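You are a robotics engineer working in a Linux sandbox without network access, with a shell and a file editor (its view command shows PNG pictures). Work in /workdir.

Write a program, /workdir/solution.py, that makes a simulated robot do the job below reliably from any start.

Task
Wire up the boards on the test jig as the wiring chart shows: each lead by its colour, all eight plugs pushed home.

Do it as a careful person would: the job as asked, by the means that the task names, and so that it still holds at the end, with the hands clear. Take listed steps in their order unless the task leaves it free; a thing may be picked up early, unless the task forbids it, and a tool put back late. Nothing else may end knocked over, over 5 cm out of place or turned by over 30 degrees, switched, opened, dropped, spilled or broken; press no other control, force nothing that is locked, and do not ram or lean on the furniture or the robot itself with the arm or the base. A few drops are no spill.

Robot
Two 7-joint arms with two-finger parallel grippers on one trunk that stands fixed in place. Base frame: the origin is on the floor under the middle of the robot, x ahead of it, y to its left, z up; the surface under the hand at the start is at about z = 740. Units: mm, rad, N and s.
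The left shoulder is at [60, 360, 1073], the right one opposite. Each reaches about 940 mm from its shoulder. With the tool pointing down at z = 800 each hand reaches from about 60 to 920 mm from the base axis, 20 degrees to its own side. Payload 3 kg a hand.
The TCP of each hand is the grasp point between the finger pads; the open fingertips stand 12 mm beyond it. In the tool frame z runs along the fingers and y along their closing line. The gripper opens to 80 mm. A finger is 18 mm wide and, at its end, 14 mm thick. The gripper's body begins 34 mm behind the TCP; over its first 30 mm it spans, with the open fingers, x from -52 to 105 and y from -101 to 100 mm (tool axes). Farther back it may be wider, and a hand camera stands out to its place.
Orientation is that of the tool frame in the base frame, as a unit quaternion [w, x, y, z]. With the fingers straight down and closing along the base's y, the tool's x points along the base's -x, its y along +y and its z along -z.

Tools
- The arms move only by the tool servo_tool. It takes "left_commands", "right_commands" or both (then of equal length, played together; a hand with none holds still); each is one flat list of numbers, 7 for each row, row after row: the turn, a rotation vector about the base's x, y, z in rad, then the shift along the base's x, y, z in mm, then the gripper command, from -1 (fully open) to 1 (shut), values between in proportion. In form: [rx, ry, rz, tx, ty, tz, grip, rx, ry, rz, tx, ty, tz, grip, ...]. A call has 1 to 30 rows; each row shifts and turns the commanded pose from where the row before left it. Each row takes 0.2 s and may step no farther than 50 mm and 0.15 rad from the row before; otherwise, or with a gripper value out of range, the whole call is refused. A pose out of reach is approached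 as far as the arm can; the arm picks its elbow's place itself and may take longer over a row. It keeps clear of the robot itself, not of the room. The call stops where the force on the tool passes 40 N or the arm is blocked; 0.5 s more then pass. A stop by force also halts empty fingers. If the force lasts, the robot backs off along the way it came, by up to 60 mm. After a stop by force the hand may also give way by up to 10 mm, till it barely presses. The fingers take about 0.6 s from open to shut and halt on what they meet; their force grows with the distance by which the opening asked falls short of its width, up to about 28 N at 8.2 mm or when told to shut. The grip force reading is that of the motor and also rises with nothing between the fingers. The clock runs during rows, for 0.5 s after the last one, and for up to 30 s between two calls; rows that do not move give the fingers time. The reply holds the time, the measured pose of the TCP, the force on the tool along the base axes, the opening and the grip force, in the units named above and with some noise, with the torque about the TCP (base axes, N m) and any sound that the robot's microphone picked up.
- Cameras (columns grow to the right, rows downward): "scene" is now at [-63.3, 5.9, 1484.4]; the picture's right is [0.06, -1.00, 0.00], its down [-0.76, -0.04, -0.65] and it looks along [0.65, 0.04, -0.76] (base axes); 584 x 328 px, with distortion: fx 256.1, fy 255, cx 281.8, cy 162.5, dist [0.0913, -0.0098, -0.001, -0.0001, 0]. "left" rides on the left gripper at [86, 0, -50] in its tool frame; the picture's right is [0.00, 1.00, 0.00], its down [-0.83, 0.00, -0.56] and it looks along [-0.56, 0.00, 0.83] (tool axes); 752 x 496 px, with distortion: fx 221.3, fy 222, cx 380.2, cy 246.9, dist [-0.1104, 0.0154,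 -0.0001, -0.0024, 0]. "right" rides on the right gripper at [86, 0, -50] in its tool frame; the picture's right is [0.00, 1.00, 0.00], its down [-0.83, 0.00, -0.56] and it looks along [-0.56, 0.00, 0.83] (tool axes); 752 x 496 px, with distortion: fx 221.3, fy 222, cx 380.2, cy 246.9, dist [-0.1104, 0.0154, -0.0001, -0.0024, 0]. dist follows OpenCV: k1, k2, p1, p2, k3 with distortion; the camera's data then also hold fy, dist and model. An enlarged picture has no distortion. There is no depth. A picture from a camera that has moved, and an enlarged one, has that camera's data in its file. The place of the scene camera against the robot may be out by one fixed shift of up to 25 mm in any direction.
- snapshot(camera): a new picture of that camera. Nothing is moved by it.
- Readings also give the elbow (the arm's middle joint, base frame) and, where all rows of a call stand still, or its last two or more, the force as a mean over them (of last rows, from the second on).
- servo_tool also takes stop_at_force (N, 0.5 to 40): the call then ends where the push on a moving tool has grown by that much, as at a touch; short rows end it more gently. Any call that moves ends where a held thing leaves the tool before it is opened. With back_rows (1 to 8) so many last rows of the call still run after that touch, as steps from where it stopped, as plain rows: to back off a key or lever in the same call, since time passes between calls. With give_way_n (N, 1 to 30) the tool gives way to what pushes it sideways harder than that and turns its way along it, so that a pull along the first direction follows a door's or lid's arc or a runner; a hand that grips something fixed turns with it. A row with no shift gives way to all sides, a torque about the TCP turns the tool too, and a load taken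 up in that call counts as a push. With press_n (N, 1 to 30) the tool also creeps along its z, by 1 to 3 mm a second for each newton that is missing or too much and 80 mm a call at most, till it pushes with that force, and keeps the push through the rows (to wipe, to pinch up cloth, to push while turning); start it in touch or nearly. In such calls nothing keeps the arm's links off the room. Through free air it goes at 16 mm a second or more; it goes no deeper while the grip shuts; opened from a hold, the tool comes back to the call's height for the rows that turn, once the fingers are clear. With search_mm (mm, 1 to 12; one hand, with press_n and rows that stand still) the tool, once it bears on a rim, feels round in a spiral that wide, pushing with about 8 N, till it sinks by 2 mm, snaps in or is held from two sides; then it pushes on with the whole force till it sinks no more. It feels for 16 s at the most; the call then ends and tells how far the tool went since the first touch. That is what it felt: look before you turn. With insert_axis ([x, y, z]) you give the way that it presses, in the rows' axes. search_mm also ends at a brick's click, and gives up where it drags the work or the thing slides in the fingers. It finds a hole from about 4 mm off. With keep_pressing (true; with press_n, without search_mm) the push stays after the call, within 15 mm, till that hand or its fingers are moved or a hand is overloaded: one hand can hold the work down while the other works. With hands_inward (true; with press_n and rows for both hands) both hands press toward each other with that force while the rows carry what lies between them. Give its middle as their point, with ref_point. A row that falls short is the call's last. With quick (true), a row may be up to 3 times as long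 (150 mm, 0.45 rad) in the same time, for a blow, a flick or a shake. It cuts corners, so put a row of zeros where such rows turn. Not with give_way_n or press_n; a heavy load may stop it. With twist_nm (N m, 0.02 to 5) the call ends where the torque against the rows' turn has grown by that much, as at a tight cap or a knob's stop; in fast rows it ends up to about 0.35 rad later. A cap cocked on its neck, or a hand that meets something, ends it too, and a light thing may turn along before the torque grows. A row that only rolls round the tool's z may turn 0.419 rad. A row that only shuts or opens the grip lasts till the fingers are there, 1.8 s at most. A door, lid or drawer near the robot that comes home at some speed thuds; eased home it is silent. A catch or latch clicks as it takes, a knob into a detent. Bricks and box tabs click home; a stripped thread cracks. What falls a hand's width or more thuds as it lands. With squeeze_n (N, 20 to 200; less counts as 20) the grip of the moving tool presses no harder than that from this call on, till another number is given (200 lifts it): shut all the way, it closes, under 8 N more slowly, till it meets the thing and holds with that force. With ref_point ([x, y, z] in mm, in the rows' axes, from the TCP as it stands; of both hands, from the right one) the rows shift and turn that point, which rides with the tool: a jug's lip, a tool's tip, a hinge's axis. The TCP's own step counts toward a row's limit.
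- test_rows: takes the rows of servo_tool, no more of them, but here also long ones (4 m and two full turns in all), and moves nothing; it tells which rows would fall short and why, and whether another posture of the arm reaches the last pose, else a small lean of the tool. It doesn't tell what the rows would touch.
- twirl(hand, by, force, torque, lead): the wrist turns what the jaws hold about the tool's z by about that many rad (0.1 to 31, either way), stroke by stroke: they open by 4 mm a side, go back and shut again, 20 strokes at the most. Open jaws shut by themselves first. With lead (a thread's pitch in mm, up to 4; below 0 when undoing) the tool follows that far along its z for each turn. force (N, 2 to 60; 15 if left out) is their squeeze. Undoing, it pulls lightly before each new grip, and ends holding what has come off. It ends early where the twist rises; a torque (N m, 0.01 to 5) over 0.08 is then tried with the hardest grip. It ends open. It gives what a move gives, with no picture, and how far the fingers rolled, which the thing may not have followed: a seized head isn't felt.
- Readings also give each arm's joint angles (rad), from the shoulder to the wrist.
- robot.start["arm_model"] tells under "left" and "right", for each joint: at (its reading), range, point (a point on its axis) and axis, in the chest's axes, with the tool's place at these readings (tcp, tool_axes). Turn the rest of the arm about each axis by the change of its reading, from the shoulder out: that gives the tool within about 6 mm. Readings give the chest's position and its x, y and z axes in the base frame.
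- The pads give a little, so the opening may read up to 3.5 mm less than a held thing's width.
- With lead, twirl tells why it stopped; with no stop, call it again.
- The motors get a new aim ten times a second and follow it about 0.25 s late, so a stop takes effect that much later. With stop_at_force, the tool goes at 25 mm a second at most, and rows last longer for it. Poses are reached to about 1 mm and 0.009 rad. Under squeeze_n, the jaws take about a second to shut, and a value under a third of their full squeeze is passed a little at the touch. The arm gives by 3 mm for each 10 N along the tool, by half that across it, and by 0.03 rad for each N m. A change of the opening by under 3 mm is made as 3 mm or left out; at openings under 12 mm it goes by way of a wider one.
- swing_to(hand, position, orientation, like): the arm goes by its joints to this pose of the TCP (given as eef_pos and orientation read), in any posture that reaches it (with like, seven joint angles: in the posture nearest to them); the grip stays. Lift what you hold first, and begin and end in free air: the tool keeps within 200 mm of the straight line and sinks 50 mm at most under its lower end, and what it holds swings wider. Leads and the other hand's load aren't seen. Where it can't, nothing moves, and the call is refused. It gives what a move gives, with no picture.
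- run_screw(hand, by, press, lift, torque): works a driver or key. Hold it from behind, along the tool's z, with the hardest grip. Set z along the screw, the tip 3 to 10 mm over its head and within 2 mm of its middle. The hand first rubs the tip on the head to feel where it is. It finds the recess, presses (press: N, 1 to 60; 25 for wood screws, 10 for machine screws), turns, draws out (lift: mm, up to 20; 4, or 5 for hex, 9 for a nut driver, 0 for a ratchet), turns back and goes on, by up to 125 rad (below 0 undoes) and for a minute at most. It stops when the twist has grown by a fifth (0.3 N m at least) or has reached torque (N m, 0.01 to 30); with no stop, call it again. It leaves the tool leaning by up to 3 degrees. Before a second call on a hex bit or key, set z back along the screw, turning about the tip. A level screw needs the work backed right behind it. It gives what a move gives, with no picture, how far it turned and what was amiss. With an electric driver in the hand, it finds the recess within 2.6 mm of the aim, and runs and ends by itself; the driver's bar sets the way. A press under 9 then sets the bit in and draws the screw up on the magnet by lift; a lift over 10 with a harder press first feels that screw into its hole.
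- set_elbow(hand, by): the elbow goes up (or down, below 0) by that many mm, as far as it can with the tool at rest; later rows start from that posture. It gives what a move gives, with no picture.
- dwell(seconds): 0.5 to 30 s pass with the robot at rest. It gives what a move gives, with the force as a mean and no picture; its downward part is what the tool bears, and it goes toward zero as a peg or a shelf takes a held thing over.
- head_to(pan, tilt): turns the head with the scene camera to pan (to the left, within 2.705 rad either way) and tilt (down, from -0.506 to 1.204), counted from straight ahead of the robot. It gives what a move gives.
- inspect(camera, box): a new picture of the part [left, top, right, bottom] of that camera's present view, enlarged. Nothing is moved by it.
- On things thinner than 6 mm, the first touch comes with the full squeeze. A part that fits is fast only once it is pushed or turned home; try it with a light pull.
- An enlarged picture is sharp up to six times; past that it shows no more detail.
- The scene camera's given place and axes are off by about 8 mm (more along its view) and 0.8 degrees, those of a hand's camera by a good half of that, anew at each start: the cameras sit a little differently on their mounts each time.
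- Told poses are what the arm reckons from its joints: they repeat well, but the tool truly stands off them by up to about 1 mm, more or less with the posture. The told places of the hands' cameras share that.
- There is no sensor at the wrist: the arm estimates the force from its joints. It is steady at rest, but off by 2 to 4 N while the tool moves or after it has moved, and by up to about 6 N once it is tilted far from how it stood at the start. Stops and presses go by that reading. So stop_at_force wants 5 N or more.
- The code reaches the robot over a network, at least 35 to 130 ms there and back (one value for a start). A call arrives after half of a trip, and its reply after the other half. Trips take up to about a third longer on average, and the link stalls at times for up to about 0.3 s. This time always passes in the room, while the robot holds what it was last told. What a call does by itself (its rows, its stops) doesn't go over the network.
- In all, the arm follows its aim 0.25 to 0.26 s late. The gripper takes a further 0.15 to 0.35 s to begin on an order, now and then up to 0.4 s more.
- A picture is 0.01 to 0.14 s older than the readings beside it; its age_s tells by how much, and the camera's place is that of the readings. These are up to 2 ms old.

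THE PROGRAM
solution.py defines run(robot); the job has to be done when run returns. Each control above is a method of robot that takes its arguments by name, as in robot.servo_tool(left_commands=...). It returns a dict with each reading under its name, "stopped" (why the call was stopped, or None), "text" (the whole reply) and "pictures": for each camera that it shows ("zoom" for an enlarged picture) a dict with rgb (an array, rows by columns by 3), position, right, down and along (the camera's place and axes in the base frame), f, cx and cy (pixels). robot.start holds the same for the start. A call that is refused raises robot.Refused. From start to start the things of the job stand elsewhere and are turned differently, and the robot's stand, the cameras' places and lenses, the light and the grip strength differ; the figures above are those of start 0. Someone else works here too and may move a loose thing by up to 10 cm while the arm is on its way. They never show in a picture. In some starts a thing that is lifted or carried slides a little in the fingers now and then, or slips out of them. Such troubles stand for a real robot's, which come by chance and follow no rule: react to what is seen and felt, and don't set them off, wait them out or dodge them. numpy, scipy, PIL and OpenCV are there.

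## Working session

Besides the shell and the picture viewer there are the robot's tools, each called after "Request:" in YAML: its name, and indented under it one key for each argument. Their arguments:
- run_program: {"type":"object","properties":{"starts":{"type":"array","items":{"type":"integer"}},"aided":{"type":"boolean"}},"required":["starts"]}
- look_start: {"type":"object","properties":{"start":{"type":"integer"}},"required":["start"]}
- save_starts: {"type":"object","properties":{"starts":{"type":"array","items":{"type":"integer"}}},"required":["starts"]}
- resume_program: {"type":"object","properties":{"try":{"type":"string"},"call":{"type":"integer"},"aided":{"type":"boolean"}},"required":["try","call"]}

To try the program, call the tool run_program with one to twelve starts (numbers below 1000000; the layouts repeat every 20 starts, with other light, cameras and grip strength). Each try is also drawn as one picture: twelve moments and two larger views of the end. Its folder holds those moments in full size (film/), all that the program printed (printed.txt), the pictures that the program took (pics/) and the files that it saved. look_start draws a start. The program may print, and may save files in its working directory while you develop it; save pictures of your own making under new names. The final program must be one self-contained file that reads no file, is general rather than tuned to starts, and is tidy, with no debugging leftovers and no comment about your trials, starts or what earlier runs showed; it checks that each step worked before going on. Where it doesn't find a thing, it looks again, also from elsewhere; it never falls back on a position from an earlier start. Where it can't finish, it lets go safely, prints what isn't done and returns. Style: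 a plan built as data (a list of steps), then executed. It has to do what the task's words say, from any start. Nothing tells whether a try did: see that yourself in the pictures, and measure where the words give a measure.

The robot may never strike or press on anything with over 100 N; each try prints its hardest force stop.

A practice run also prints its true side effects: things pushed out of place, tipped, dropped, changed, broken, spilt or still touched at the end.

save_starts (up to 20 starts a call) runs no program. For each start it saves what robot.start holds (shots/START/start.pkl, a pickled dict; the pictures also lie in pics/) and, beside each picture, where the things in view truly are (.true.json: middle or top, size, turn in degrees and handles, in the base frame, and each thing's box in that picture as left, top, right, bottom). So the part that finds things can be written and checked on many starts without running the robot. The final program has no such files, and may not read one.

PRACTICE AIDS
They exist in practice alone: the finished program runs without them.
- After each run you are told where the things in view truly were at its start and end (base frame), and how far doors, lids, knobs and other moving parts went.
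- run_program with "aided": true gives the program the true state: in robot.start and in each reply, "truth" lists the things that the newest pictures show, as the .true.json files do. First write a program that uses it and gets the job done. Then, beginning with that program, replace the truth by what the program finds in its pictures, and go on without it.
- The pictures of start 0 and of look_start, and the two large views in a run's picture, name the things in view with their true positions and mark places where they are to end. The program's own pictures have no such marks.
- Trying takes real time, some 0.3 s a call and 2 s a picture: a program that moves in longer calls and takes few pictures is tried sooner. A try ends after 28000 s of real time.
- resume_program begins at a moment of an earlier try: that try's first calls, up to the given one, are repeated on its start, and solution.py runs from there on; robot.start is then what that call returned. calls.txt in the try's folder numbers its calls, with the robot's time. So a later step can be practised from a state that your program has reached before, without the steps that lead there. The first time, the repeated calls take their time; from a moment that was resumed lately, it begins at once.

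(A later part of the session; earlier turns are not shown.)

View /workdir/dev/m0.png

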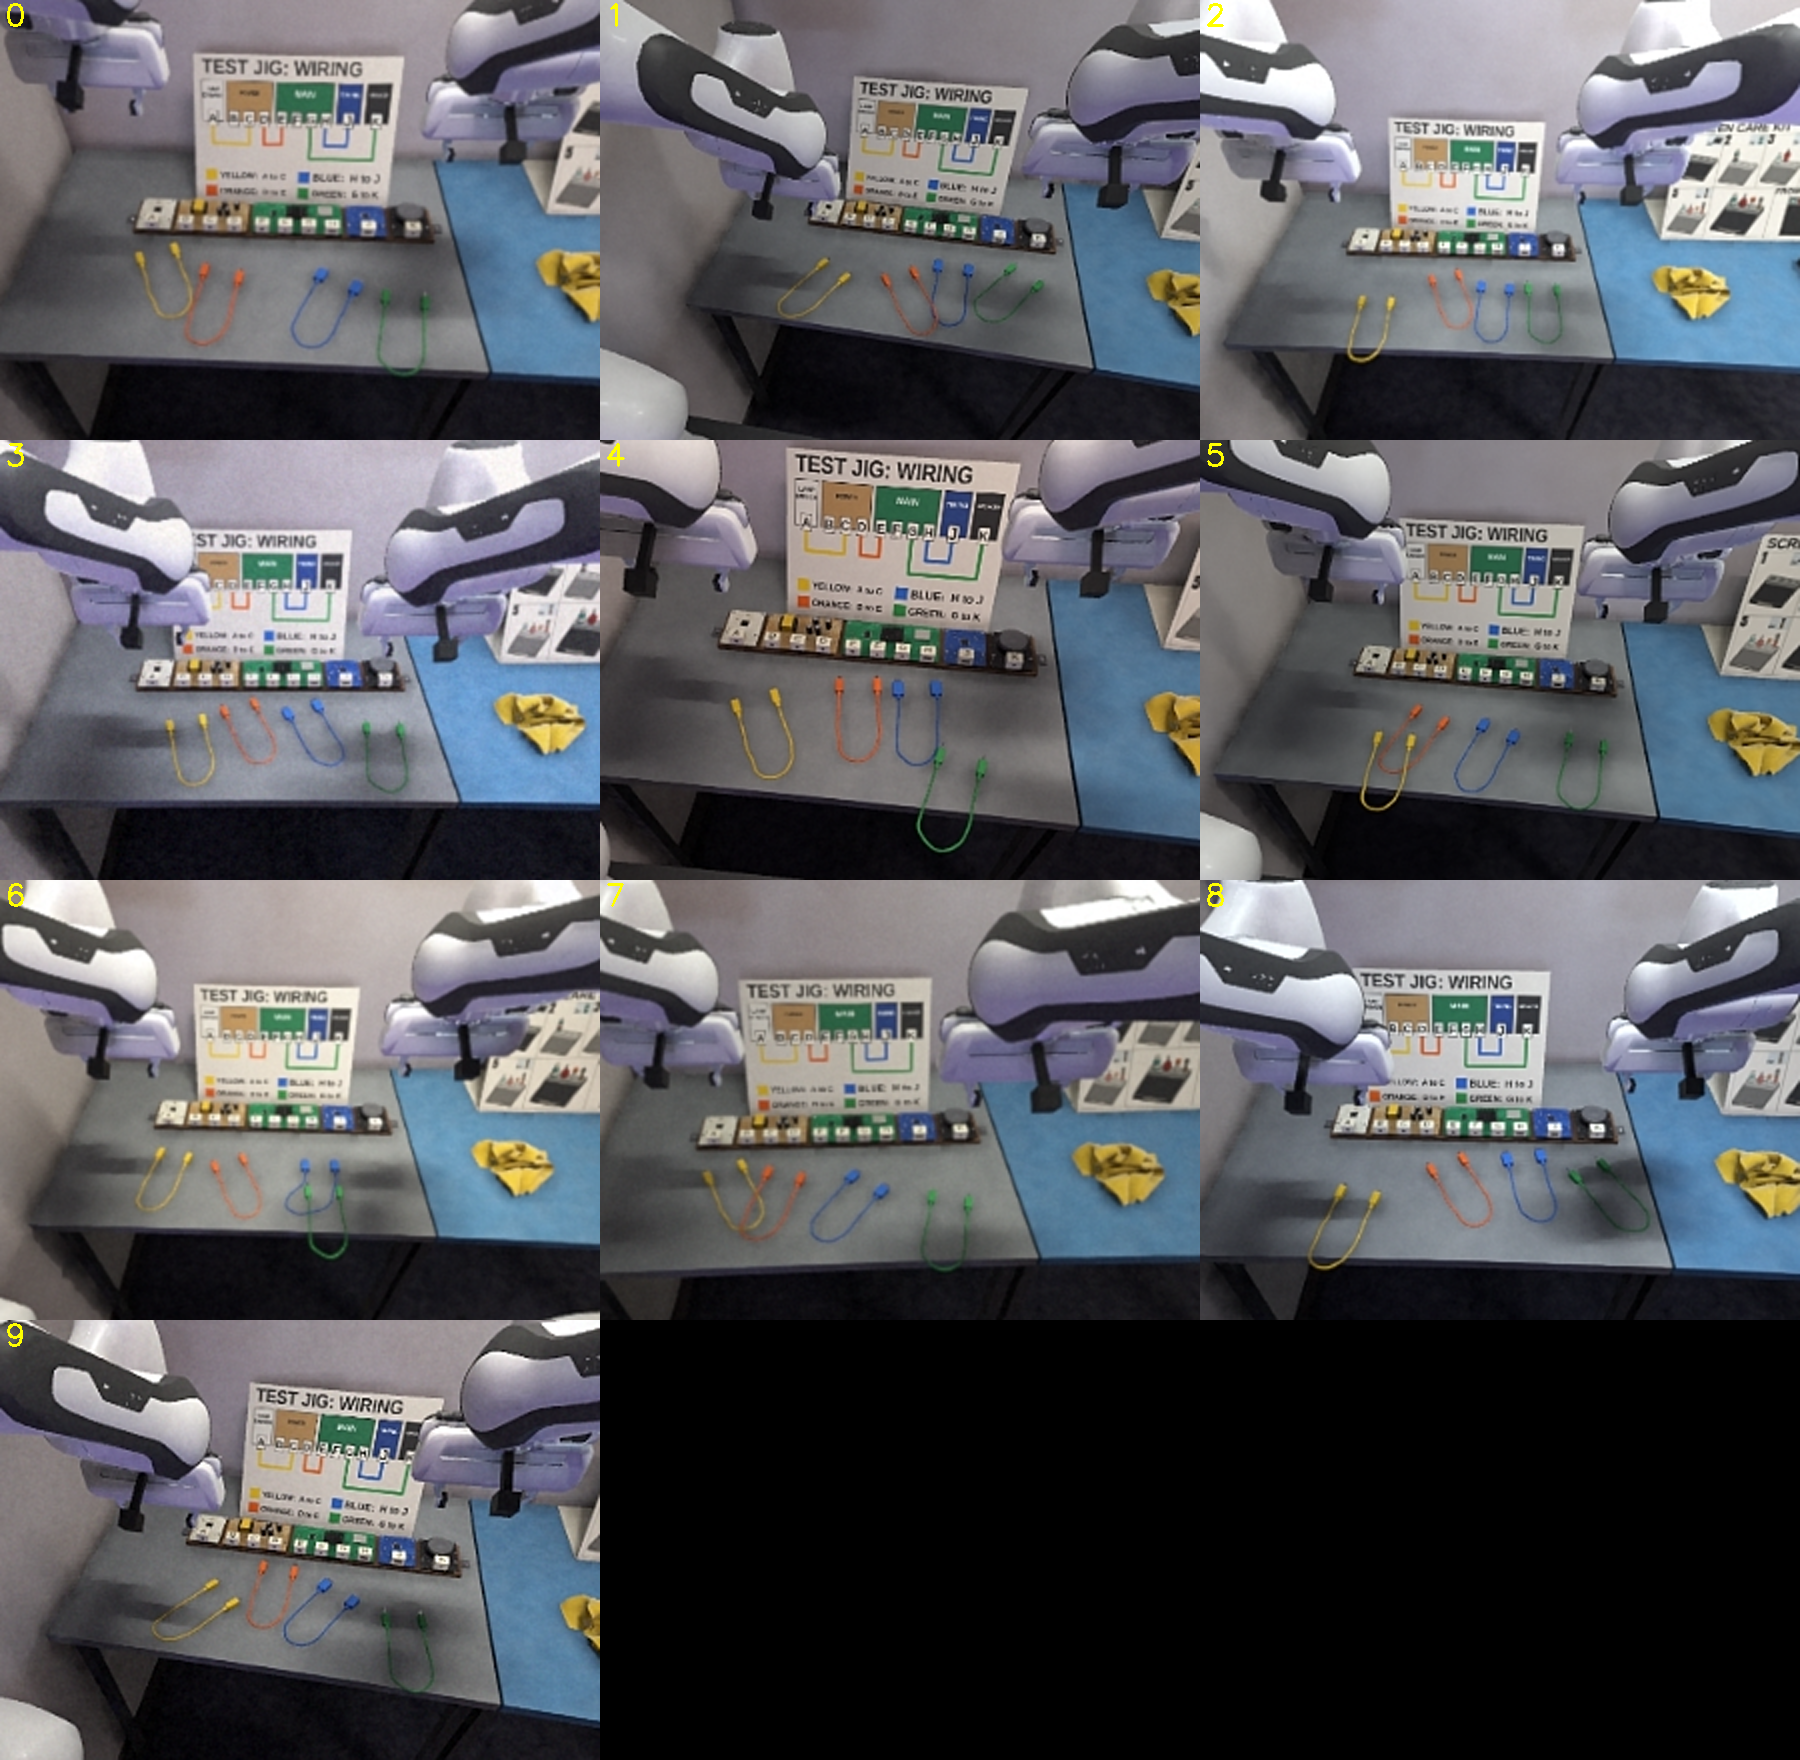

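View /workdir/dev/m1.png

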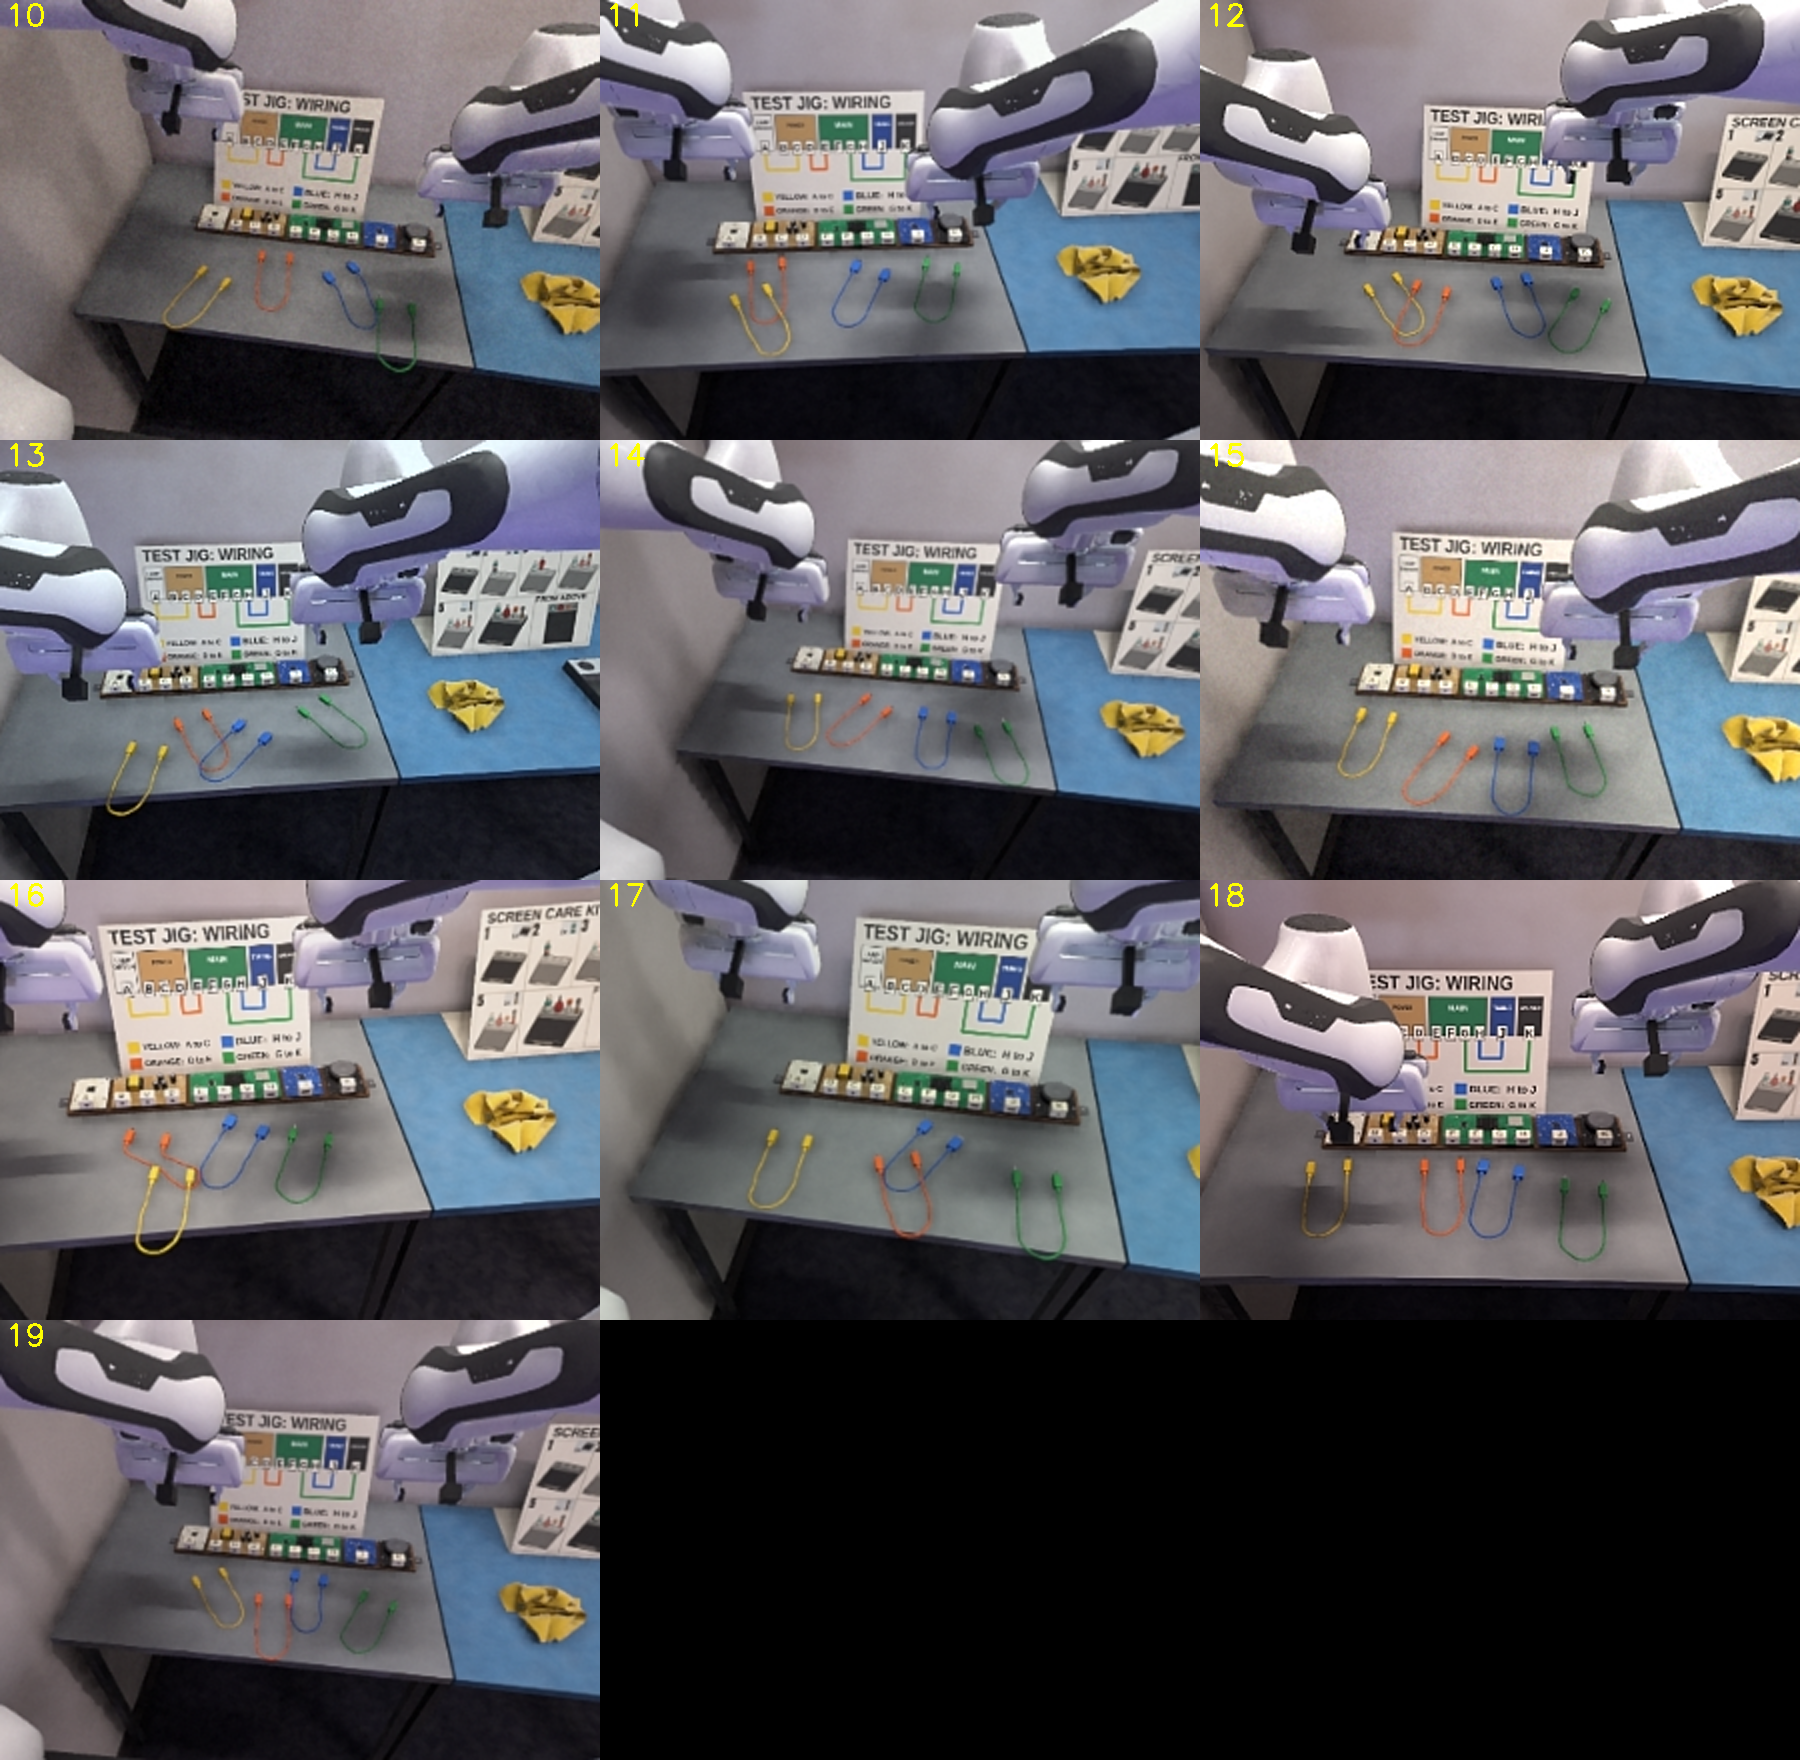

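```bash
cd /workdir; cat > solution.py <<'E'
import numpy as np, pickle, time
from scipy.spatial.transform import Rotation as Rot
def Rq(q): return Rot.from_quat([q[1],q[2],q[3],q[0]]).as_matrix()
DOWN=np.diag([-1.,1,-1])
def run(robot):
    st={'r':robot.start}
    def move(h,p,R,g=-1,**k):
        r=st['r']; p0=np.array(r[h+'_eef_pos']); R0=Rq(r[h+'_orientation'])
        rv=Rot.from_matrix(R@R0.T).as_rotvec(); d=np.array(p)-p0
        n=int(max(1,np.ceil(np.linalg.norm(d)/45),np.ceil(np.linalg.norm(rv)/0.14)))
        rows=[*(rv/n),*(d/n),g]*n
        t=time.time()
        r=robot.servo_tool(**{h+'_commands':[float(x) for x in rows]},**k); st['r']=r
        print(time.time()-t, r['text'], list(r['pictures'].keys()))
        return r
    r=robot.inspect(camera='scene',box=[240,40,360,130]); print(r['text'], {k:(v if k!='rgb' else v.shape) for k,v in r['pictures']['zoom'].items()})
    r=robot.inspect(camera='scene',box=[210,110,380,150]); print(r['text'], {k:(v if k!='rgb' else v.shape) for k,v in r['pictures']['zoom'].items()})
    Rp=Rot.from_rotvec([0,-0.5,0]).as_matrix()@DOWN
    move('left',[690,200,830],Rp)
    r=robot.inspect(camera='left',box=[230,150,530,350]); print(r['text'], {k:(v if k!='rgb' else v.shape) for k,v in r['pictures']['zoom'].items()})
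    move('left',[690,60,830],Rp)
    r=robot.inspect(camera='left',box=[230,150,530,350])
    move('left',[600,154,800],DOWN)
    r=robot.inspect(camera='left',box=[280,150,480,300])
    move('left',[600,300,1000],DOWN)
    move('right',[690,-150,830],Rp)
    r=robot.inspect(camera='right',box=[230,150,530,350])
    move('right',[560,-170,800],DOWN)
    r=robot.inspect(camera='right',box=[250,150,510,300])
    r=robot.snapshot(camera='right'); print(r.keys(), r['text'])
E
```

```text
(no output)
```

Request:
run_program:
  starts: [0]
  aided: true

```text
start 0: the program ran to its end; ended at 12 s after 14 calls; force stops 0; side effects: none; picture: runs/003_start0/film.png
truly, at the start (base frame, mm): yellow lead middle [549.0, 216.0, 743.0]; yellow plug middle [626.0, 288.0, 747.0], turned -67.0 degrees; yellow plug middle [654.0, 221.0, 747.0], turned -67.0 degrees; orange lead middle [494.0, 133.0, 743.0]; orange plug middle [599.0, 154.0, 747.0], turned -95.0 degrees; orange plug middle [584.0, 85.0, 747.0], turned -98.0 degrees; blue lead middle [494.0, -67.0, 743.0]; blue plug middle [599.0, -75.0, 747.0], turned -115.0 degrees; blue plug middle [569.0, -141.0, 747.0], turned -115.0 degrees; green lead middle [447.0, -214.0, 743.0]; green plug middle [552.0, -196.0, 747.0], turned -100.0 degrees; green plug middle [540.0, -267.0, 747.0], turned -100.0 degrees; cloth middle [599.0, -576.0, 760.0], its own corners [[507.0, -542.0, 753.0], [544.0, -590.0, 741.0], [655.0, -671.0, 743.0], [600.0, -502.0, 741.0]], 23% lying open; wiring chart middle [895.0, -14.0, 873.0], turned -90.0 degrees
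truly, at the end (base frame, mm): yellow lead middle [549.0, 216.0, 743.0]; yellow plug middle [626.0, 288.0, 747.0], turned -67.0 degrees; yellow plug middle [654.0, 221.0, 747.0], turned -67.0 degrees; orange lead middle [494.0, 133.0, 743.0]; orange plug middle [599.0, 154.0, 747.0], turned -95.0 degrees; orange plug middle [584.0, 85.0, 747.0], turned -98.0 degrees; blue lead middle [494.0, -67.0, 743.0]; blue plug middle [599.0, -75.0, 747.0], turned -115.0 degrees; blue plug middle [569.0, -141.0, 747.0], turned -115.0 degrees; green lead middle [447.0, -214.0, 743.0]; green plug middle [552.0, -196.0, 747.0], turned -100.0 degrees; green plug middle [540.0, -267.0, 747.0], turned -100.0 degrees; wiring chart middle [895.0, -14.0, 873.0], turned -90.0 degrees; cloth middle [599.0, -576.0, 760.0], its own corners [[507.0, -542.0, 753.0], [544.0, -590.0, 741.0], [655.0, -671.0, 743.0], [600.0, -502.0, 741.0]], 23% lying open
eef_pos: [600.4, 299.6, 1000.5]
left_orientation: [-0.001, -0.002, 1.0, 0.0]
left_force: [0.4, 0.5, 1.2]
left_moment: [0.06, 0.03, 0.13]
left_opening: 79.9
left_grasp_force: 0.0
left_joint angles: [0.063, 0.07, 0.049, 2.173, -0.005, 0.901, 0.117]
left_elbow: [164.1, 348.8, 1382.1]
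right_eef_pos: [613.1, -294.1, 1023.2]
right_orientation: [0.0, 0.0, 1.0, 0.0]
right_force: [-0.5, -0.4, 0.0]
right_moment: [0.08, -0.05, 0.0]
right_opening: 79.9
right_grasp_force: 0.1
right_joint angles: [0.084, 0.077, 0.035, 2.101, -0.003, 0.963, 0.12]
right_elbow: [166.1, -347.9, 1382.1]
left joints allow a turn about the tool's z of: [3.665, -1.92]
chest position: [0.0, 0.1, 1072.9]
chest axes: [[1.0, 0.0, 0.0], [0.0, 1.0, 0.0], [0.0, 0.0, 1.0]]
head pan, tilt: [0.059, 0.859] []
1.9756150245666504 clock: 10.1
left_eef_pos: [600.5, 299.0, 1000.2]
left_orientation: [-0.001, -0.002, 1.0, 0.0]
left_force: [0.9, -0.9, 0.4]
left_moment: [0.14, 0.27, 0.03]
left_opening: 79.9
left_grasp_force: 0.0
left_joint angles: [0.063, 0.072, 0.051, 2.173, -0.005, 0.899, 0.119]
left_elbow: [164.1, 348.8, 1382.1]
right_eef_pos: [689.8, -150.3, 830.1]
right_orientation: [0.248, -0.001, 0.969, -0.001]
right_force: [0.2, -0.6, 0.0]
right_moment: [0.08, 0.03, 0.01]
right_opening: 79.9
right_grasp_force: 0.0
right_joint angles: [0.569, 0.634, -0.295, 2.053, -0.436, 0.005, 0.803]
right_elbow: [284.1, -245.0, 1280.9]
right joints allow a turn about the tool's z of: [2.443, -5.061]
chest position: [-0.1, -0.1, 1072.9]
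chest axes: [[1.0, 0.0001, 0.0001], [-0.0001, 1.0, 0.0002], [-0.0001, -0.0002, 1.0]]
head pan, tilt: [0.059, 0.859] []
1.669724702835083 clock: 11.6
left_eef_pos: [600.8, 298.8, 1000.0]
left_orientation: [-0.001, -0.002, 1.0, 0.0]
left_force: [0.9, -1.1, 1.2]
left_moment: [0.2, 0.15, 0.07]
left_opening: 79.9
left_grasp_force: 0.1
left_joint angles: [0.063, 0.072, 0.051, 2.173, -0.005, 0.901, 0.119]
left_elbow: [164.1, 348.8, 1382.1]
right_eef_pos: [560.5, -170.1, 800.5]
right_orientation: [0.002, 0.0, 1.0, 0.002]
right_force: [0.2, 0.1, 0.4]
right_moment: [-0.09, -0.12, 0.13]
right_opening: 79.9
right_grasp_force: 0.1
right_joint angles: [0.182, 0.457, 0.164, 2.26, -0.168, 0.431, 0.48]
right_elbow: [265.9, -308.9, 1321.0]
right joints allow a turn about the tool's z of: [2.443, -4.712]
chest position: [0.1, 0.1, 1072.9]
chest axes: [[1.0, 0.0, -0.0001], [0.0, 1.0, 0.0], [0.0001, 0.0, 1.0]]
head pan, tilt: [0.059, 0.859] []
dict_keys(['stopped', 'text', 'taken', 'truth', 'pictures']) taken
```

```bash
cd /workdir; ls -R runs/003_start0; cat runs/003_start0/calls.txt | cut -c1-200; head -c 3500 runs/003_start0/printed.txt; grep -A1 "^zoom\|{'pos" runs/003_start0/printed.txt | tail -3
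```

```text
runs/003_start0:
calls.txt
film
film.png
pics
printed.txt
solution.py

runs/003_start0/film:
00_0s.png
01_0s.png
02_5s.png
03_5s.png
04_5s.png
05_5s.png
06_12s.png
07_12s.png
08_12s.png
09_12s.png
10_12s.png
11_12s.png

runs/003_start0/pics:
000_left.json
000_left.png
000_right.json
000_right.png
000_scene.json
000_scene.png
001_zoom.json
001_zoom.png
002_zoom.json
002_zoom.png
004_zoom.json
004_zoom.png
006_zoom.json
006_zoom.png
009_zoom.json
009_zoom.png
012_zoom.json
012_zoom.png
015_zoom.json
015_zoom.png
016_right.json
016_right.png
1 0.1 s inspect
2 0.2 s inspect
3 2.2 s servo_tool
4 2.3 s inspect
5 3.7 s servo_tool
6 3.8 s inspect
7 5.4 s servo_tool
8 5.5 s inspect
9 8.1 s servo_tool
10 10.1 s servo_tool
11 10.2 s inspect
12 11.6 s servo_tool
13 11.7 s inspect
14 11.8 s snapshot
3.71 times; it has an f, cx and cy of its own {'position': array([ -63.3,    6. , 1484.4]), 'right': array([ 0.0588, -0.9983,  0.    ]), 'down': array([-0.7556, -0.0445, -0.6535]), 'along': array([ 0.6524,  0.0384, -0.7569]), 'f': 950.8, 'cx': 225.4, 'cy': 447.1, 'age_s': 0.031, 'rgb': (327, 584, 3)}
3.47 times; it has an f, cx and cy of its own {'position': array([ -63.3,    5.9, 1484.4]), 'right': array([ 0.0587, -0.9983,  0.    ]), 'down': array([-0.7556, -0.0444, -0.6536]), 'along': array([ 0.6524,  0.0384, -0.7569]), 'f': 889.2, 'cx': 247.5, 'cy': 276.1, 'age_s': 0.041, 'rgb': (327, 584, 3)}
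1.9583139419555664 clock: 2.2
left_eef_pos: [690.3, 200.1, 830.1]
left_orientation: [0.247, 0.001, 0.969, 0.0]
left_force: [-1.5, 0.3, 2.4]
left_moment: [-0.01, 0.01, 0.05]
left_opening: 79.9
left_grasp_force: 0.1
left_joint angles: [0.463, 0.606, -0.265, 2.11, -0.422, -0.044, 0.703]
left_elbow: [289.1, 270.1, 1288.0]
right_eef_pos: [612.8, -293.9, 1023.3]
right_orientation: [0.001, -0.001, 1.0, 0.0]
right_force: [-0.7, -0.3, 1.0]
right_moment: [0.04, -0.14, 0.04]
right_opening: 79.9
right_grasp_force: 0.2
right_joint angles: [0.086, 0.077, 0.035, 2.101, -0.003, 0.963, 0.12]
right_elbow: [166.1, -347.9, 1382.1]
left joints allow a turn about the tool's z of: [5.061, -2.618]
chest position: [-0.3, -0.1, 1072.9]
chest axes: [[1.0, 0.0, 0.0002], [0.0, 1.0, 0.0002], [-0.0002, -0.0002, 1.0]]
head pan, tilt: [0.059, 0.859] []
2.29 times; it has an f, cx and cy of its own {'position': array([590.2, 200.9, 832.4]), 'right': array([ 0.0021,  1.    , -0.    ]), 'down': array([ 0.4569, -0.0009,  0.8895]), 'along': array([ 0.8895, -0.0018, -0.4569]), 'f': 507.1, 'cx': 373.6, 'cy': 240.2, 'age_s': 0.057, 'rgb': (497, 752, 3)}
1.5598070621490479 clock: 3.7
left_eef_pos: [689.8, 60.0, 829.7]
left_orientation: [0.247, 0.0, 0.969, 0.002]
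left_force: [0.0, 0.1, 1.2]
left_moment: [0.03, 0.15, 0.11]
left_opening: 79.9
left_grasp_force: 0.0
left_joint angles: [0.74, 0.707, -0.326, 1.913, -0.337, 0.119, 0.86]
left_elbow: [273.0, 201.0, 1262.0]
right_eef_pos: [613.0, -294.2, 1023.3]
right_orientation: [0.0, 0.0, 1.0, 0.0]
right_force: [-1.1, 0.4, 0.9]
right_moment: [0.02, -0.14, 0.03]
right_opening: 79.9
right_grasp_force: 0.0
right_joint angles: [0.084, 0.077, 0.035, 2.101, -0.003, 0.963, 0.12]
right_elbow: [166.1, -347.9, 1382.1]
left joints allow a turn about the tool's z of: [5.061, -2.269]
chest position: [0.0, 0.2, 1072.9]
chest axes: [[1.0, 0.0, 0.0], [0.0, 1.0, -0.0001], [0.0, 0.0001, 1.0]]
head pan, tilt: [0.059, 0.859] []
1.5364065170288086 clock: 5.4
left_eef_pos: [599.5, 154.1, 799.7]
left_orientation: [0.002, -0.002, 1.0, -0.004]
left_force: [1.9, 0.4, 1.3]
left_moment: [-0.02, 0.24, -0.04]
left_opening: 79.9
left_grasp_force: 0.1
left_joint angles: [0.265, 0.536, 0.093, 2.107, -0.084, 0.497, 0.424]
left_elbow: [281.7, 291.9, 1303.0]
right_eef_pos: [613.2, -293.7, 1023.3]
right_orientation: [0.0, -0.001, 1.0, 0.0]
right_force: [-0.7, -0.8, 0.2]
right_moment: [0.17, -0.13, 0.08]
right_opening: 79.9
right_grasp_force: 0.0
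right_joint angles: [0.084, 0.077, 0.035, 2.101, -0.003, 0.963, 0.12]
right_elbow: [166.1, -347.9, 1382.1]
left joints allow a turn about the tool's z of: [4.712, -2.269]
chest position: [0.0, 0.2, 1072.9]
chest axes: [[1.0, 0.0001, 0.0], [-0.0001, 1.0, 0.0], [0.0, 0.0, 1.0]]
head pan, tilt: [0.059, 0.859] []
2.299225330352783 clock: 8.1
left_eef_pos: [600.4, 299.6, 1000.5]
left_orientation: [-0.001, -0.002, 1.0, 0.0]
left_force: [0.4, 0.--
2.29 times; it has an f, cx and cy of its own {'position': array([590.2, 200.9, 832.4]), 'right': array([ 0.0021,  1.    , -0.    ]), 'down': array([ 0.4569, -0.0009,  0.8895]), 'along': array([ 0.8895, -0.0018, -0.4569]), 'f': 507.1, 'cx': 373.6, 'cy': 240.2, 'age_s': 0.057, 'rgb': (497, 752, 3)}
1.5598070621490479 clock: 3.7
```

View /workdir/runs/003_start0/pics/001_zoom.png

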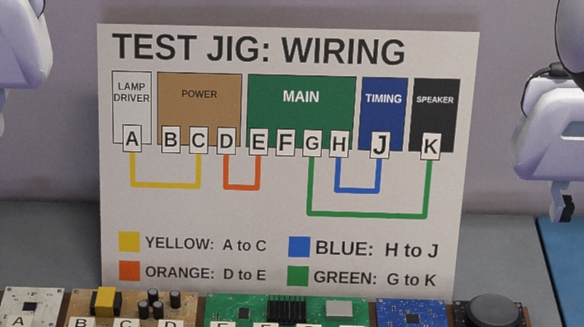

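View /workdir/runs/003_start0/pics/004_zoom.png

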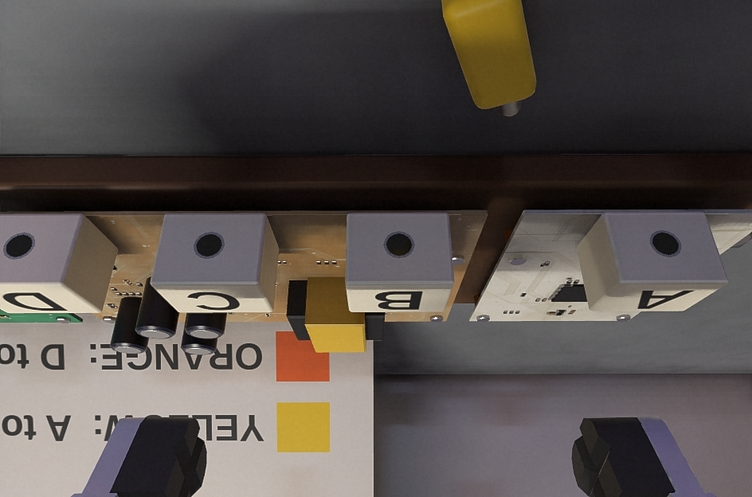

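View /workdir/runs/003_start0/pics/009_zoom.png

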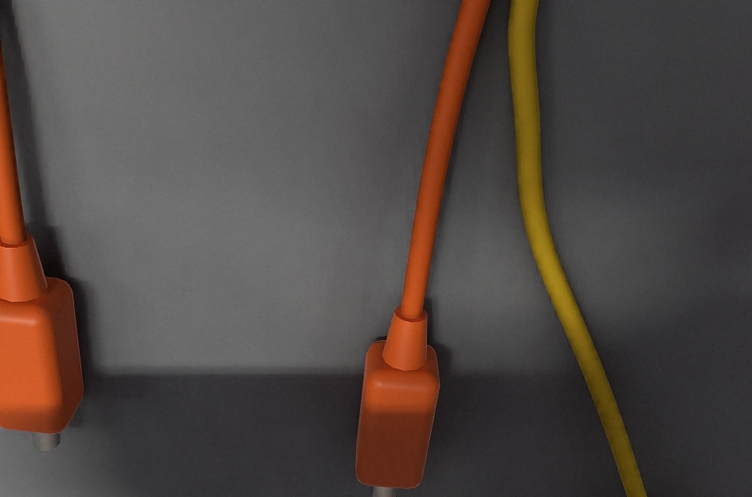

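View /workdir/runs/003_start0/pics/012_zoom.png

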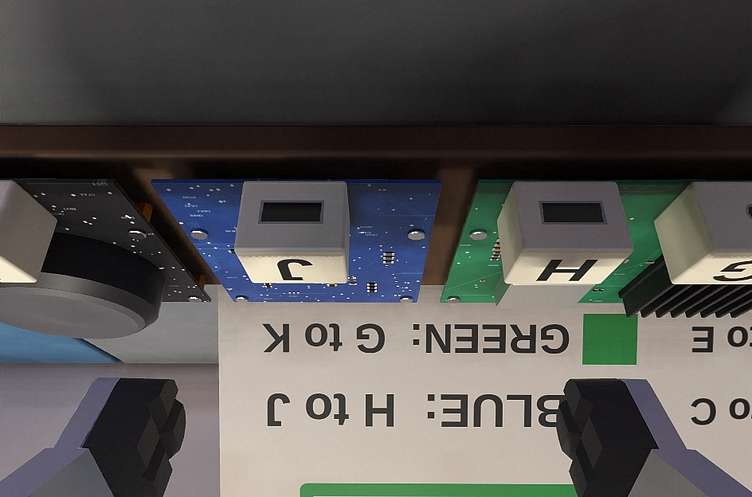

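View /workdir/runs/003_start0/pics/016_right.png

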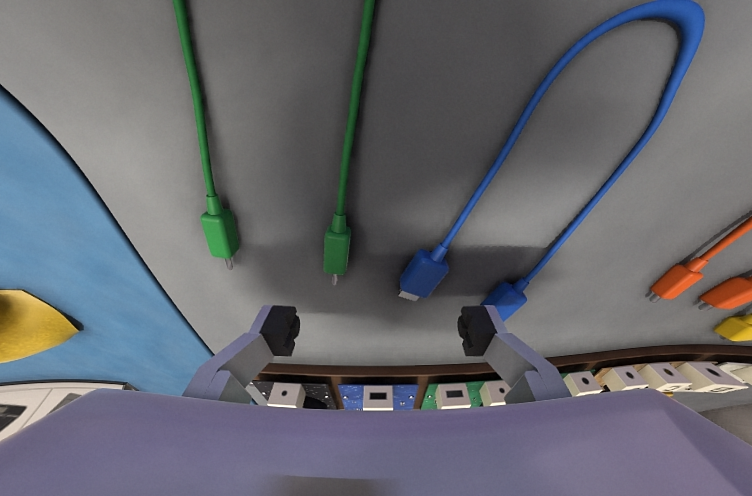

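```bash
cd /workdir; cat > dev/xlib.py <<'E'
import numpy as np, pickle, time, cv2
from scipy.spatial.transform import Rotation as Rot
np.set_printoptions(precision=2, suppress=True, linewidth=160)
def Rq(q): return Rot.from_quat([q[1],q[2],q[3],q[0]]).as_matrix()
DOWN=np.diag([-1.,1,-1])
def ori(yaw=0,pitch=0,roll=0):
    return Rot.from_euler('xyz',[roll,-pitch,yaw]).as_matrix()@DOWN
class X:
    def __init__(s,robot):
        s.robot=robot; s.r=robot.start; s.g={'left':-1,'right':-1}; s.n=0; s.truth={}
    def pose(s,h): return np.array(s.r[h+'_eef_pos']),Rq(s.r[h+'_orientation'])
    def rep(s,h,tag=''):
        r=s.r
        e=Rot.from_matrix(s.pose(h)[1]@DOWN.T).as_euler('xyz')
        extra=[l for l in r['text'].split('\n') if not l.startswith(('left','right','chest','head','clock'))]
        print(tag,r['clock'],h,r[h+'_eef_pos'],np.round(e,3).tolist(),'F',r[h+'_force'],'M',r[h+'_moment'],'open',r[h+'_opening'],r[h+'_grasp_force'],r['stopped'],extra)
    def rows(s,h,rows,tag='',**k):
        s.r=s.robot.servo_tool(**{h+'_commands':[float(x) for r in rows for x in r]},**k); s.rep(h,tag); return s.r
    def move(s,h,p,R,g=None,step=45,still=0,tag='',**k):
        if g is not None: s.g[h]=g
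        p0,R0=s.pose(h)
        rv=Rot.from_matrix(R@R0.T).as_rotvec(); d=np.array(p)-p0
        n=int(max(1,np.ceil(np.linalg.norm(d)/step),np.ceil(np.linalg.norm(rv)/0.14)))
        return s.rows(h,[[*(rv/n),*(d/n),s.g[h]]]*n+[[0]*6+[s.g[h]]]*still,tag,**k)
    def grip(s,h,w,n=3,**k):
        s.g[h]=float(np.clip(1-w/40,-1,1)); return s.rows(h,[[0]*6+[s.g[h]]]*n,'grip',**k)
    def pic(s,cam,box=None,tag=''):
        r=s.robot.inspect(camera=cam,box=box) if box else s.robot.snapshot(camera=cam)
        p=dict(r['pictures']['zoom' if box else cam]); p['cam']=cam; p['tag']=tag
        p['state']={k:v for k,v in s.r.items() if k not in('pictures','text','truth','arm_model')}
        p['truth']=r.get('truth')
        s.n+=1
        pickle.dump(p,open(f'p{s.n:03d}.pkl','wb'))
        print('pic',s.n,cam,box,tag)
        return p
E
cat > dev/e1.py <<'E'
def run(robot):
    x=X(robot); h='left'
    print(robot.start['truth'] if isinstance(robot.start['truth'],str) else type(robot.start['truth']))
    x.move('right',[550,-450,1000],DOWN)
    x.move(h,[600,200,900],DOWN)
    for i in range(3): x.rows(h,[[0]*6+[-1]],'zero')
    for i in range(3): x.rows(h,[[0,0,0,0.3,0,0,-1]],'+.3')
    x.r=robot.dwell(seconds=1); x.rep(h)
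    for w in (80,50,20,0):
        x.grip(h,w); x.pic(h,None,'fingers'); x.pic(h,[230,250,530,450],'fingers')
    x.grip(h,80)
    for y in (230,130,30,-70,-170):
        for (px,pz,yaw,pit) in ((660,800,0,0.0),(690,830,0,0.5)):
            x.move(h,[px,y,pz],ori(yaw,pit),still=2)
            x.pic(h,[210,180,550,405],'jig')
    x.move(h,[660,130,830],ori(0.6,0.3),still=2); x.pic(h,[210,180,550,405],'jig')
    x.move(h,[660,130,830],ori(-0.6,0.3),still=2); x.pic(h,[210,180,550,405],'jig')
    x.move(h,[780,130,920],ori(0,-0.1),still=2); x.pic(h,[210,100,550,325],'jig')
    x.move(h,[780,-70,920],ori(0,-0.1),still=2); x.pic(h,[210,100,550,325],'jig')
    x.move(h,[600,-70,920],ori(0,0),still=2); x.pic(h,None,'jig')
    x.move(h,[600,-70,860],ori(-2.0,0),still=2)
    x.move(h,[590,-120,790],ori(-2.4,0),still=2); x.pic(h,[260,170,500,330],'plug')
    x.move(h,[600,-70,920],ori(0,0),still=2)
    x.move(h,[670,100,830],ori(0,0),still=2); x.pic(h,[260,70,500,230],'plug')
    x.move(h,[650,-100,830],ori(0,0),still=2); x.pic(h,[260,70,500,230],'plug')
    x.move(h,[630,-220,830],ori(0,0),still=2); x.pic(h,[260,70,500,230],'plug')
E
cat dev/xlib.py dev/e1.py > solution.py
```

```text
(no output)
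```

Request:
run_program:
  starts: [0]
  aided: true

```text
start 0: the program ran to its end; ended at 65 s after 62 calls; force stops 0; side effects: none; picture: runs/004_start0/film.png
truly, at the start (base frame, mm): yellow lead middle [549.0, 216.0, 743.0]; yellow plug middle [626.0, 288.0, 747.0], turned -67.0 degrees; yellow plug middle [654.0, 221.0, 747.0], turned -67.0 degrees; orange lead middle [494.0, 133.0, 743.0]; orange plug middle [599.0, 154.0, 747.0], turned -95.0 degrees; orange plug middle [584.0, 85.0, 747.0], turned -98.0 degrees; blue lead middle [494.0, -67.0, 743.0]; blue plug middle [599.0, -75.0, 747.0], turned -115.0 degrees; blue plug middle [569.0, -141.0, 747.0], turned -115.0 degrees; green lead middle [447.0, -214.0, 743.0]; green plug middle [552.0, -196.0, 747.0], turned -100.0 degrees; green plug middle [540.0, -267.0, 747.0], turned -100.0 degrees; cloth middle [599.0, -576.0, 760.0], its own corners [[507.0, -542.0, 753.0], [544.0, -590.0, 741.0], [655.0, -671.0, 743.0], [600.0, -502.0, 741.0]], 23% lying open; wiring chart middle [895.0, -14.0, 873.0], turned -90.0 degrees
truly, at the end (base frame, mm): yellow lead middle [549.0, 216.0, 743.0]; yellow plug middle [626.0, 288.0, 747.0], turned -67.0 degrees; yellow plug middle [654.0, 221.0, 747.0], turned -67.0 degrees; orange lead middle [494.0, 133.0, 743.0]; orange plug middle [599.0, 154.0, 747.0], turned -95.0 degrees; orange plug middle [584.0, 85.0, 747.0], turned -98.0 degrees; blue lead middle [494.0, -67.0, 743.0]; blue plug middle [599.0, -75.0, 747.0], turned -115.0 degrees; blue plug middle [569.0, -141.0, 747.0], turned -115.0 degrees; green lead middle [447.0, -214.0, 743.0]; green plug middle [552.0, -196.0, 747.0], turned -100.0 degrees; green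 plug middle [540.0, -267.0, 747.0], turned -100.0 degrees; cloth middle [599.0, -576.0, 760.0], its own corners [[507.0, -542.0, 753.0], [544.0, -590.0, 741.0], [655.0, -671.0, 743.0], [600.0, -502.0, 741.0]], 23% lying open; wiring chart middle [895.0, -14.0, 873.0], turned -90.0 degrees
F [1.2, 0.4, 0.3] M [-0.04, 0.16, 0.08] open 79.7 0.0 None []
pic 13 left [210, 180, 550, 405] jig
 29.1 left [690.6, 30.1, 829.6] [-0.003, -0.505, 0.003] F [-0.9, 0.4, 0.3] M [-0.07, -0.05, -0.02] open 79.7 0.0 None []
pic 14 left [210, 180, 550, 405] jig
 31.1 left [659.1, -70.1, 799.6] [-0.004, 0.004, 0.002] F [1.4, -0.1, 3.3] M [-0.02, 0.25, -0.02] open 79.7 0.0 None []
pic 15 left [210, 180, 550, 405] jig
 33.0 left [690.2, -69.8, 830.8] [0.005, -0.503, -0.003] F [-0.5, 1.9, 0.7] M [-0.17, 0.1, -0.01] open 79.7 0.1 None []
pic 16 left [210, 180, 550, 405] jig
 35.0 left [659.9, -170.3, 799.2] [0.002, 0.004, 0.002] F [-0.6, 0.1, 2.0] M [-0.02, 0.0, 0.11] open 79.7 0.2 None []
pic 17 left [210, 180, 550, 405] jig
 36.9 left [689.2, -170.1, 831.0] [-0.004, -0.503, 0.001] F [0.4, 0.2, 0.8] M [0.0, 0.13, 0.05] open 79.7 0.0 None []
pic 18 left [210, 180, 550, 405] jig
 39.4 left [659.6, 130.6, 829.7] [0.005, -0.298, 0.601] F [1.2, -0.6, 2.1] M [0.01, 0.15, 0.08] open 79.7 0.0 None []
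pic 19 left [210, 180, 550, 405] jig
 42.3 left [660.0, 129.4, 830.0] [-0.004, -0.306, -0.601] F [0.0, -0.1, 1.3] M [0.03, 0.18, 0.02] open 79.7 0.0 None []
pic 20 left [210, 180, 550, 405] jig
 44.6 left [780.1, 129.9, 919.2] [0.004, 0.102, -0.002] F [2.1, 0.2, 1.3] M [-0.02, 0.36, -0.03] open 79.7 0.1 None []
pic 21 left [210, 100, 550, 325] jig
 46.3 left [779.2, 46.2, 920.3] [0.002, 0.102, 0.0] F [-0.1, 1.1, 1.7] M [-0.04, 0.0, 0.17] open 79.7 0.1 None []
pic 22 left [210, 100, 550, 325] jig
 49.0 left [600.3, -69.3, 920.2] [-0.004, 0.0, 0.002] F [-0.2, -1.5, 1.1] M [0.08, 0.03, -0.04] open 79.7 0.1 None []
pic 23 left None jig
 53.1 left [600.3, -69.5, 859.7] [0.004, -0.0, -2.001] F [-1.2, 0.3, 1.7] M [0.0, -0.13, -0.01] open 79.7 0.0 None []
 54.7 left [590.2, -119.8, 790.0] [0.0, 0.006, -2.401] F [-0.8, 0.0, 2.5] M [0.07, -0.04, 0.12] open 79.7 0.0 None []
pic 24 left [260, 170, 500, 330] plug
 59.4 left [599.3, -69.7, 919.7] [-0.004, -0.008, 0.0] F [-2.0, 0.2, 1.2] M [-0.07, -0.22, 0.01] open 79.7 0.1 None []
 61.4 left [669.3, 100.1, 830.2] [0.006, 0.004, -0.004] F [0.3, 0.8, 2.8] M [-0.05, -0.02, -0.01] open 79.7 0.0 None []
pic 25 left [260, 70, 500, 230] plug
 63.5 left [650.1, -100.3, 830.0] [-0.002, -0.004, 0.0] F [0.9, -0.2, 1.8] M [0.08, 0.13, 0.08] open 79.7 0.1 None []
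pic 26 left [260, 70, 500, 230] plug
 65.1 left [631.2, -209.7, 830.5] [-0.002, -0.002, 0.002] F [1.5, -0.7, 0.0] M [0.14, 0.3, 0.04] open 79.7 0.1 None []
pic 27 left [260, 70, 500, 230] plug
```

```bash
cd /workdir; head -22 runs/004_start0/printed.txt; ls runs/004_start0; cat > dev/sheet.py <<'E'
import sys,pickle,numpy as np,cv2,glob,os
# sheet.py run ids cols scale
run=glob.glob(f'/workdir/runs/{sys.argv[1]}*')[0]; ids=[int(i) for i in sys.argv[2].split(',')]; cols=int(sys.argv[3]); sc=float(sys.argv[4])
flip=len(sys.argv)<6
ims=[]
for i in ids:
    f=glob.glob(f'{run}/**/p{i:03d}.pkl',recursive=True)[0]
    p=pickle.load(open(f,'rb')); im=p['rgb']
    if flip and p['cam']!='scene': im=im[::-1,::-1]
    im=cv2.resize(im,(int(752*sc),int(496*sc)),interpolation=cv2.INTER_AREA if sc<1 else cv2.INTER_CUBIC).copy()
    cv2.putText(im,str(i),(5,20),0,0.7,(255,0,255),2); ims.append(im)
while len(ims)%cols: ims.append(np.zeros_like(ims[0]))
M=np.vstack([np.hstack(ims[i:i+cols]) for i in range(0,len(ims),cols)])
cv2.imwrite('/workdir/dev/sheet.png',M[...,::-1])
E
python3 dev/sheet.py 004 2,6,8,9,13,17,21,24,25,26,27,20 3 0.8
```

```text
<class 'list'>
 1.4 right [549.7, -450.9, 999.9] [0.004, -0.002, 0.002] F [0.3, 1.5, 1.2] M [-0.09, 0.09, -0.06] open 79.9 0.1 None []
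 3.0 left [600.0, 199.2, 900.8] [-0.0, -0.002, 0.002] F [1.7, 1.0, 1.3] M [-0.02, 0.28, 0.03] open 79.9 0.1 None []
zero 3.8 left [599.7, 199.1, 899.7] [-0.0, -0.002, 0.002] F [2.4, 1.0, 0.7] M [-0.01, 0.29, 0.01] open 79.9 0.1 None []
zero 4.6 left [599.7, 199.2, 899.8] [-0.0, -0.002, 0.002] F [2.6, 0.9, 0.6] M [0.0, 0.31, 0.01] open 79.9 0.0 None []
zero 5.4 left [599.7, 199.2, 899.7] [-0.0, -0.002, 0.002] F [2.5, 0.9, 0.7] M [-0.01, 0.3, 0.01] open 79.9 0.1 None []
+.3 6.2 left [599.7, 199.2, 899.7] [-0.0, -0.002, 0.002] F [2.5, 1.0, 0.7] M [0.0, 0.31, 0.02] open 79.9 0.0 None []
+.3 7.0 left [600.7, 199.4, 899.8] [-0.0, -0.002, 0.002] F [1.9, 1.1, 0.4] M [-0.07, 0.22, 0.01] open 79.9 0.0 None []
+.3 7.8 left [600.7, 199.4, 899.8] [-0.0, -0.002, 0.002] F [1.9, 1.1, 0.3] M [-0.07, 0.23, 0.02] open 79.9 0.0 None []
 9.4 left [600.7, 199.4, 899.8] [-0.0, -0.002, 0.002] F [2.0, 1.1, 0.4] M [-0.07, 0.23, 0.02] open 79.9 0.0 None []
grip 10.6 left [600.7, 199.4, 899.8] [-0.0, -0.002, 0.002] F [2.0, 1.1, 0.3] M [-0.07, 0.24, 0.02] open 79.9 0.1 None []
pic 1 left None fingers
pic 2 left [230, 250, 530, 450] fingers
grip 12.4 left [600.7, 199.4, 899.8] [-0.0, -0.002, 0.002] F [2.1, 1.2, 0.3] M [-0.08, 0.25, 0.02] open 50.0 0.1 None []
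pic 3 left None fingers
pic 4 left [230, 250, 530, 450] fingers
grip 14.2 left [600.7, 199.4, 899.8] [-0.0, -0.002, 0.002] F [1.9, 1.1, 0.3] M [-0.08, 0.23, 0.02] open 20.0 0.0 None []
pic 5 left None fingers
pic 6 left [230, 250, 530, 450] fingers
grip 16.0 left [600.7, 199.4, 899.8] [-0.0, -0.002, 0.002] F [2.1, 1.1, 0.3] M [-0.07, 0.25, 0.02] open 0.0 21.5 None []
pic 7 left None fingers
pic 8 left [230, 250, 530, 450] fingers
calls.txt
film
film.png
p001.pkl
p002.pkl
p003.pkl
p004.pkl
p005.pkl
p006.pkl
p007.pkl
p008.pkl
p009.pkl
p010.pkl
p011.pkl
p012.pkl
p013.pkl
p014.pkl
p015.pkl
p016.pkl
p017.pkl
p018.pkl
p019.pkl
p020.pkl
p021.pkl
p022.pkl
p023.pkl
p024.pkl
p025.pkl
p026.pkl
p027.pkl
pics
printed.txt
solution.py
```

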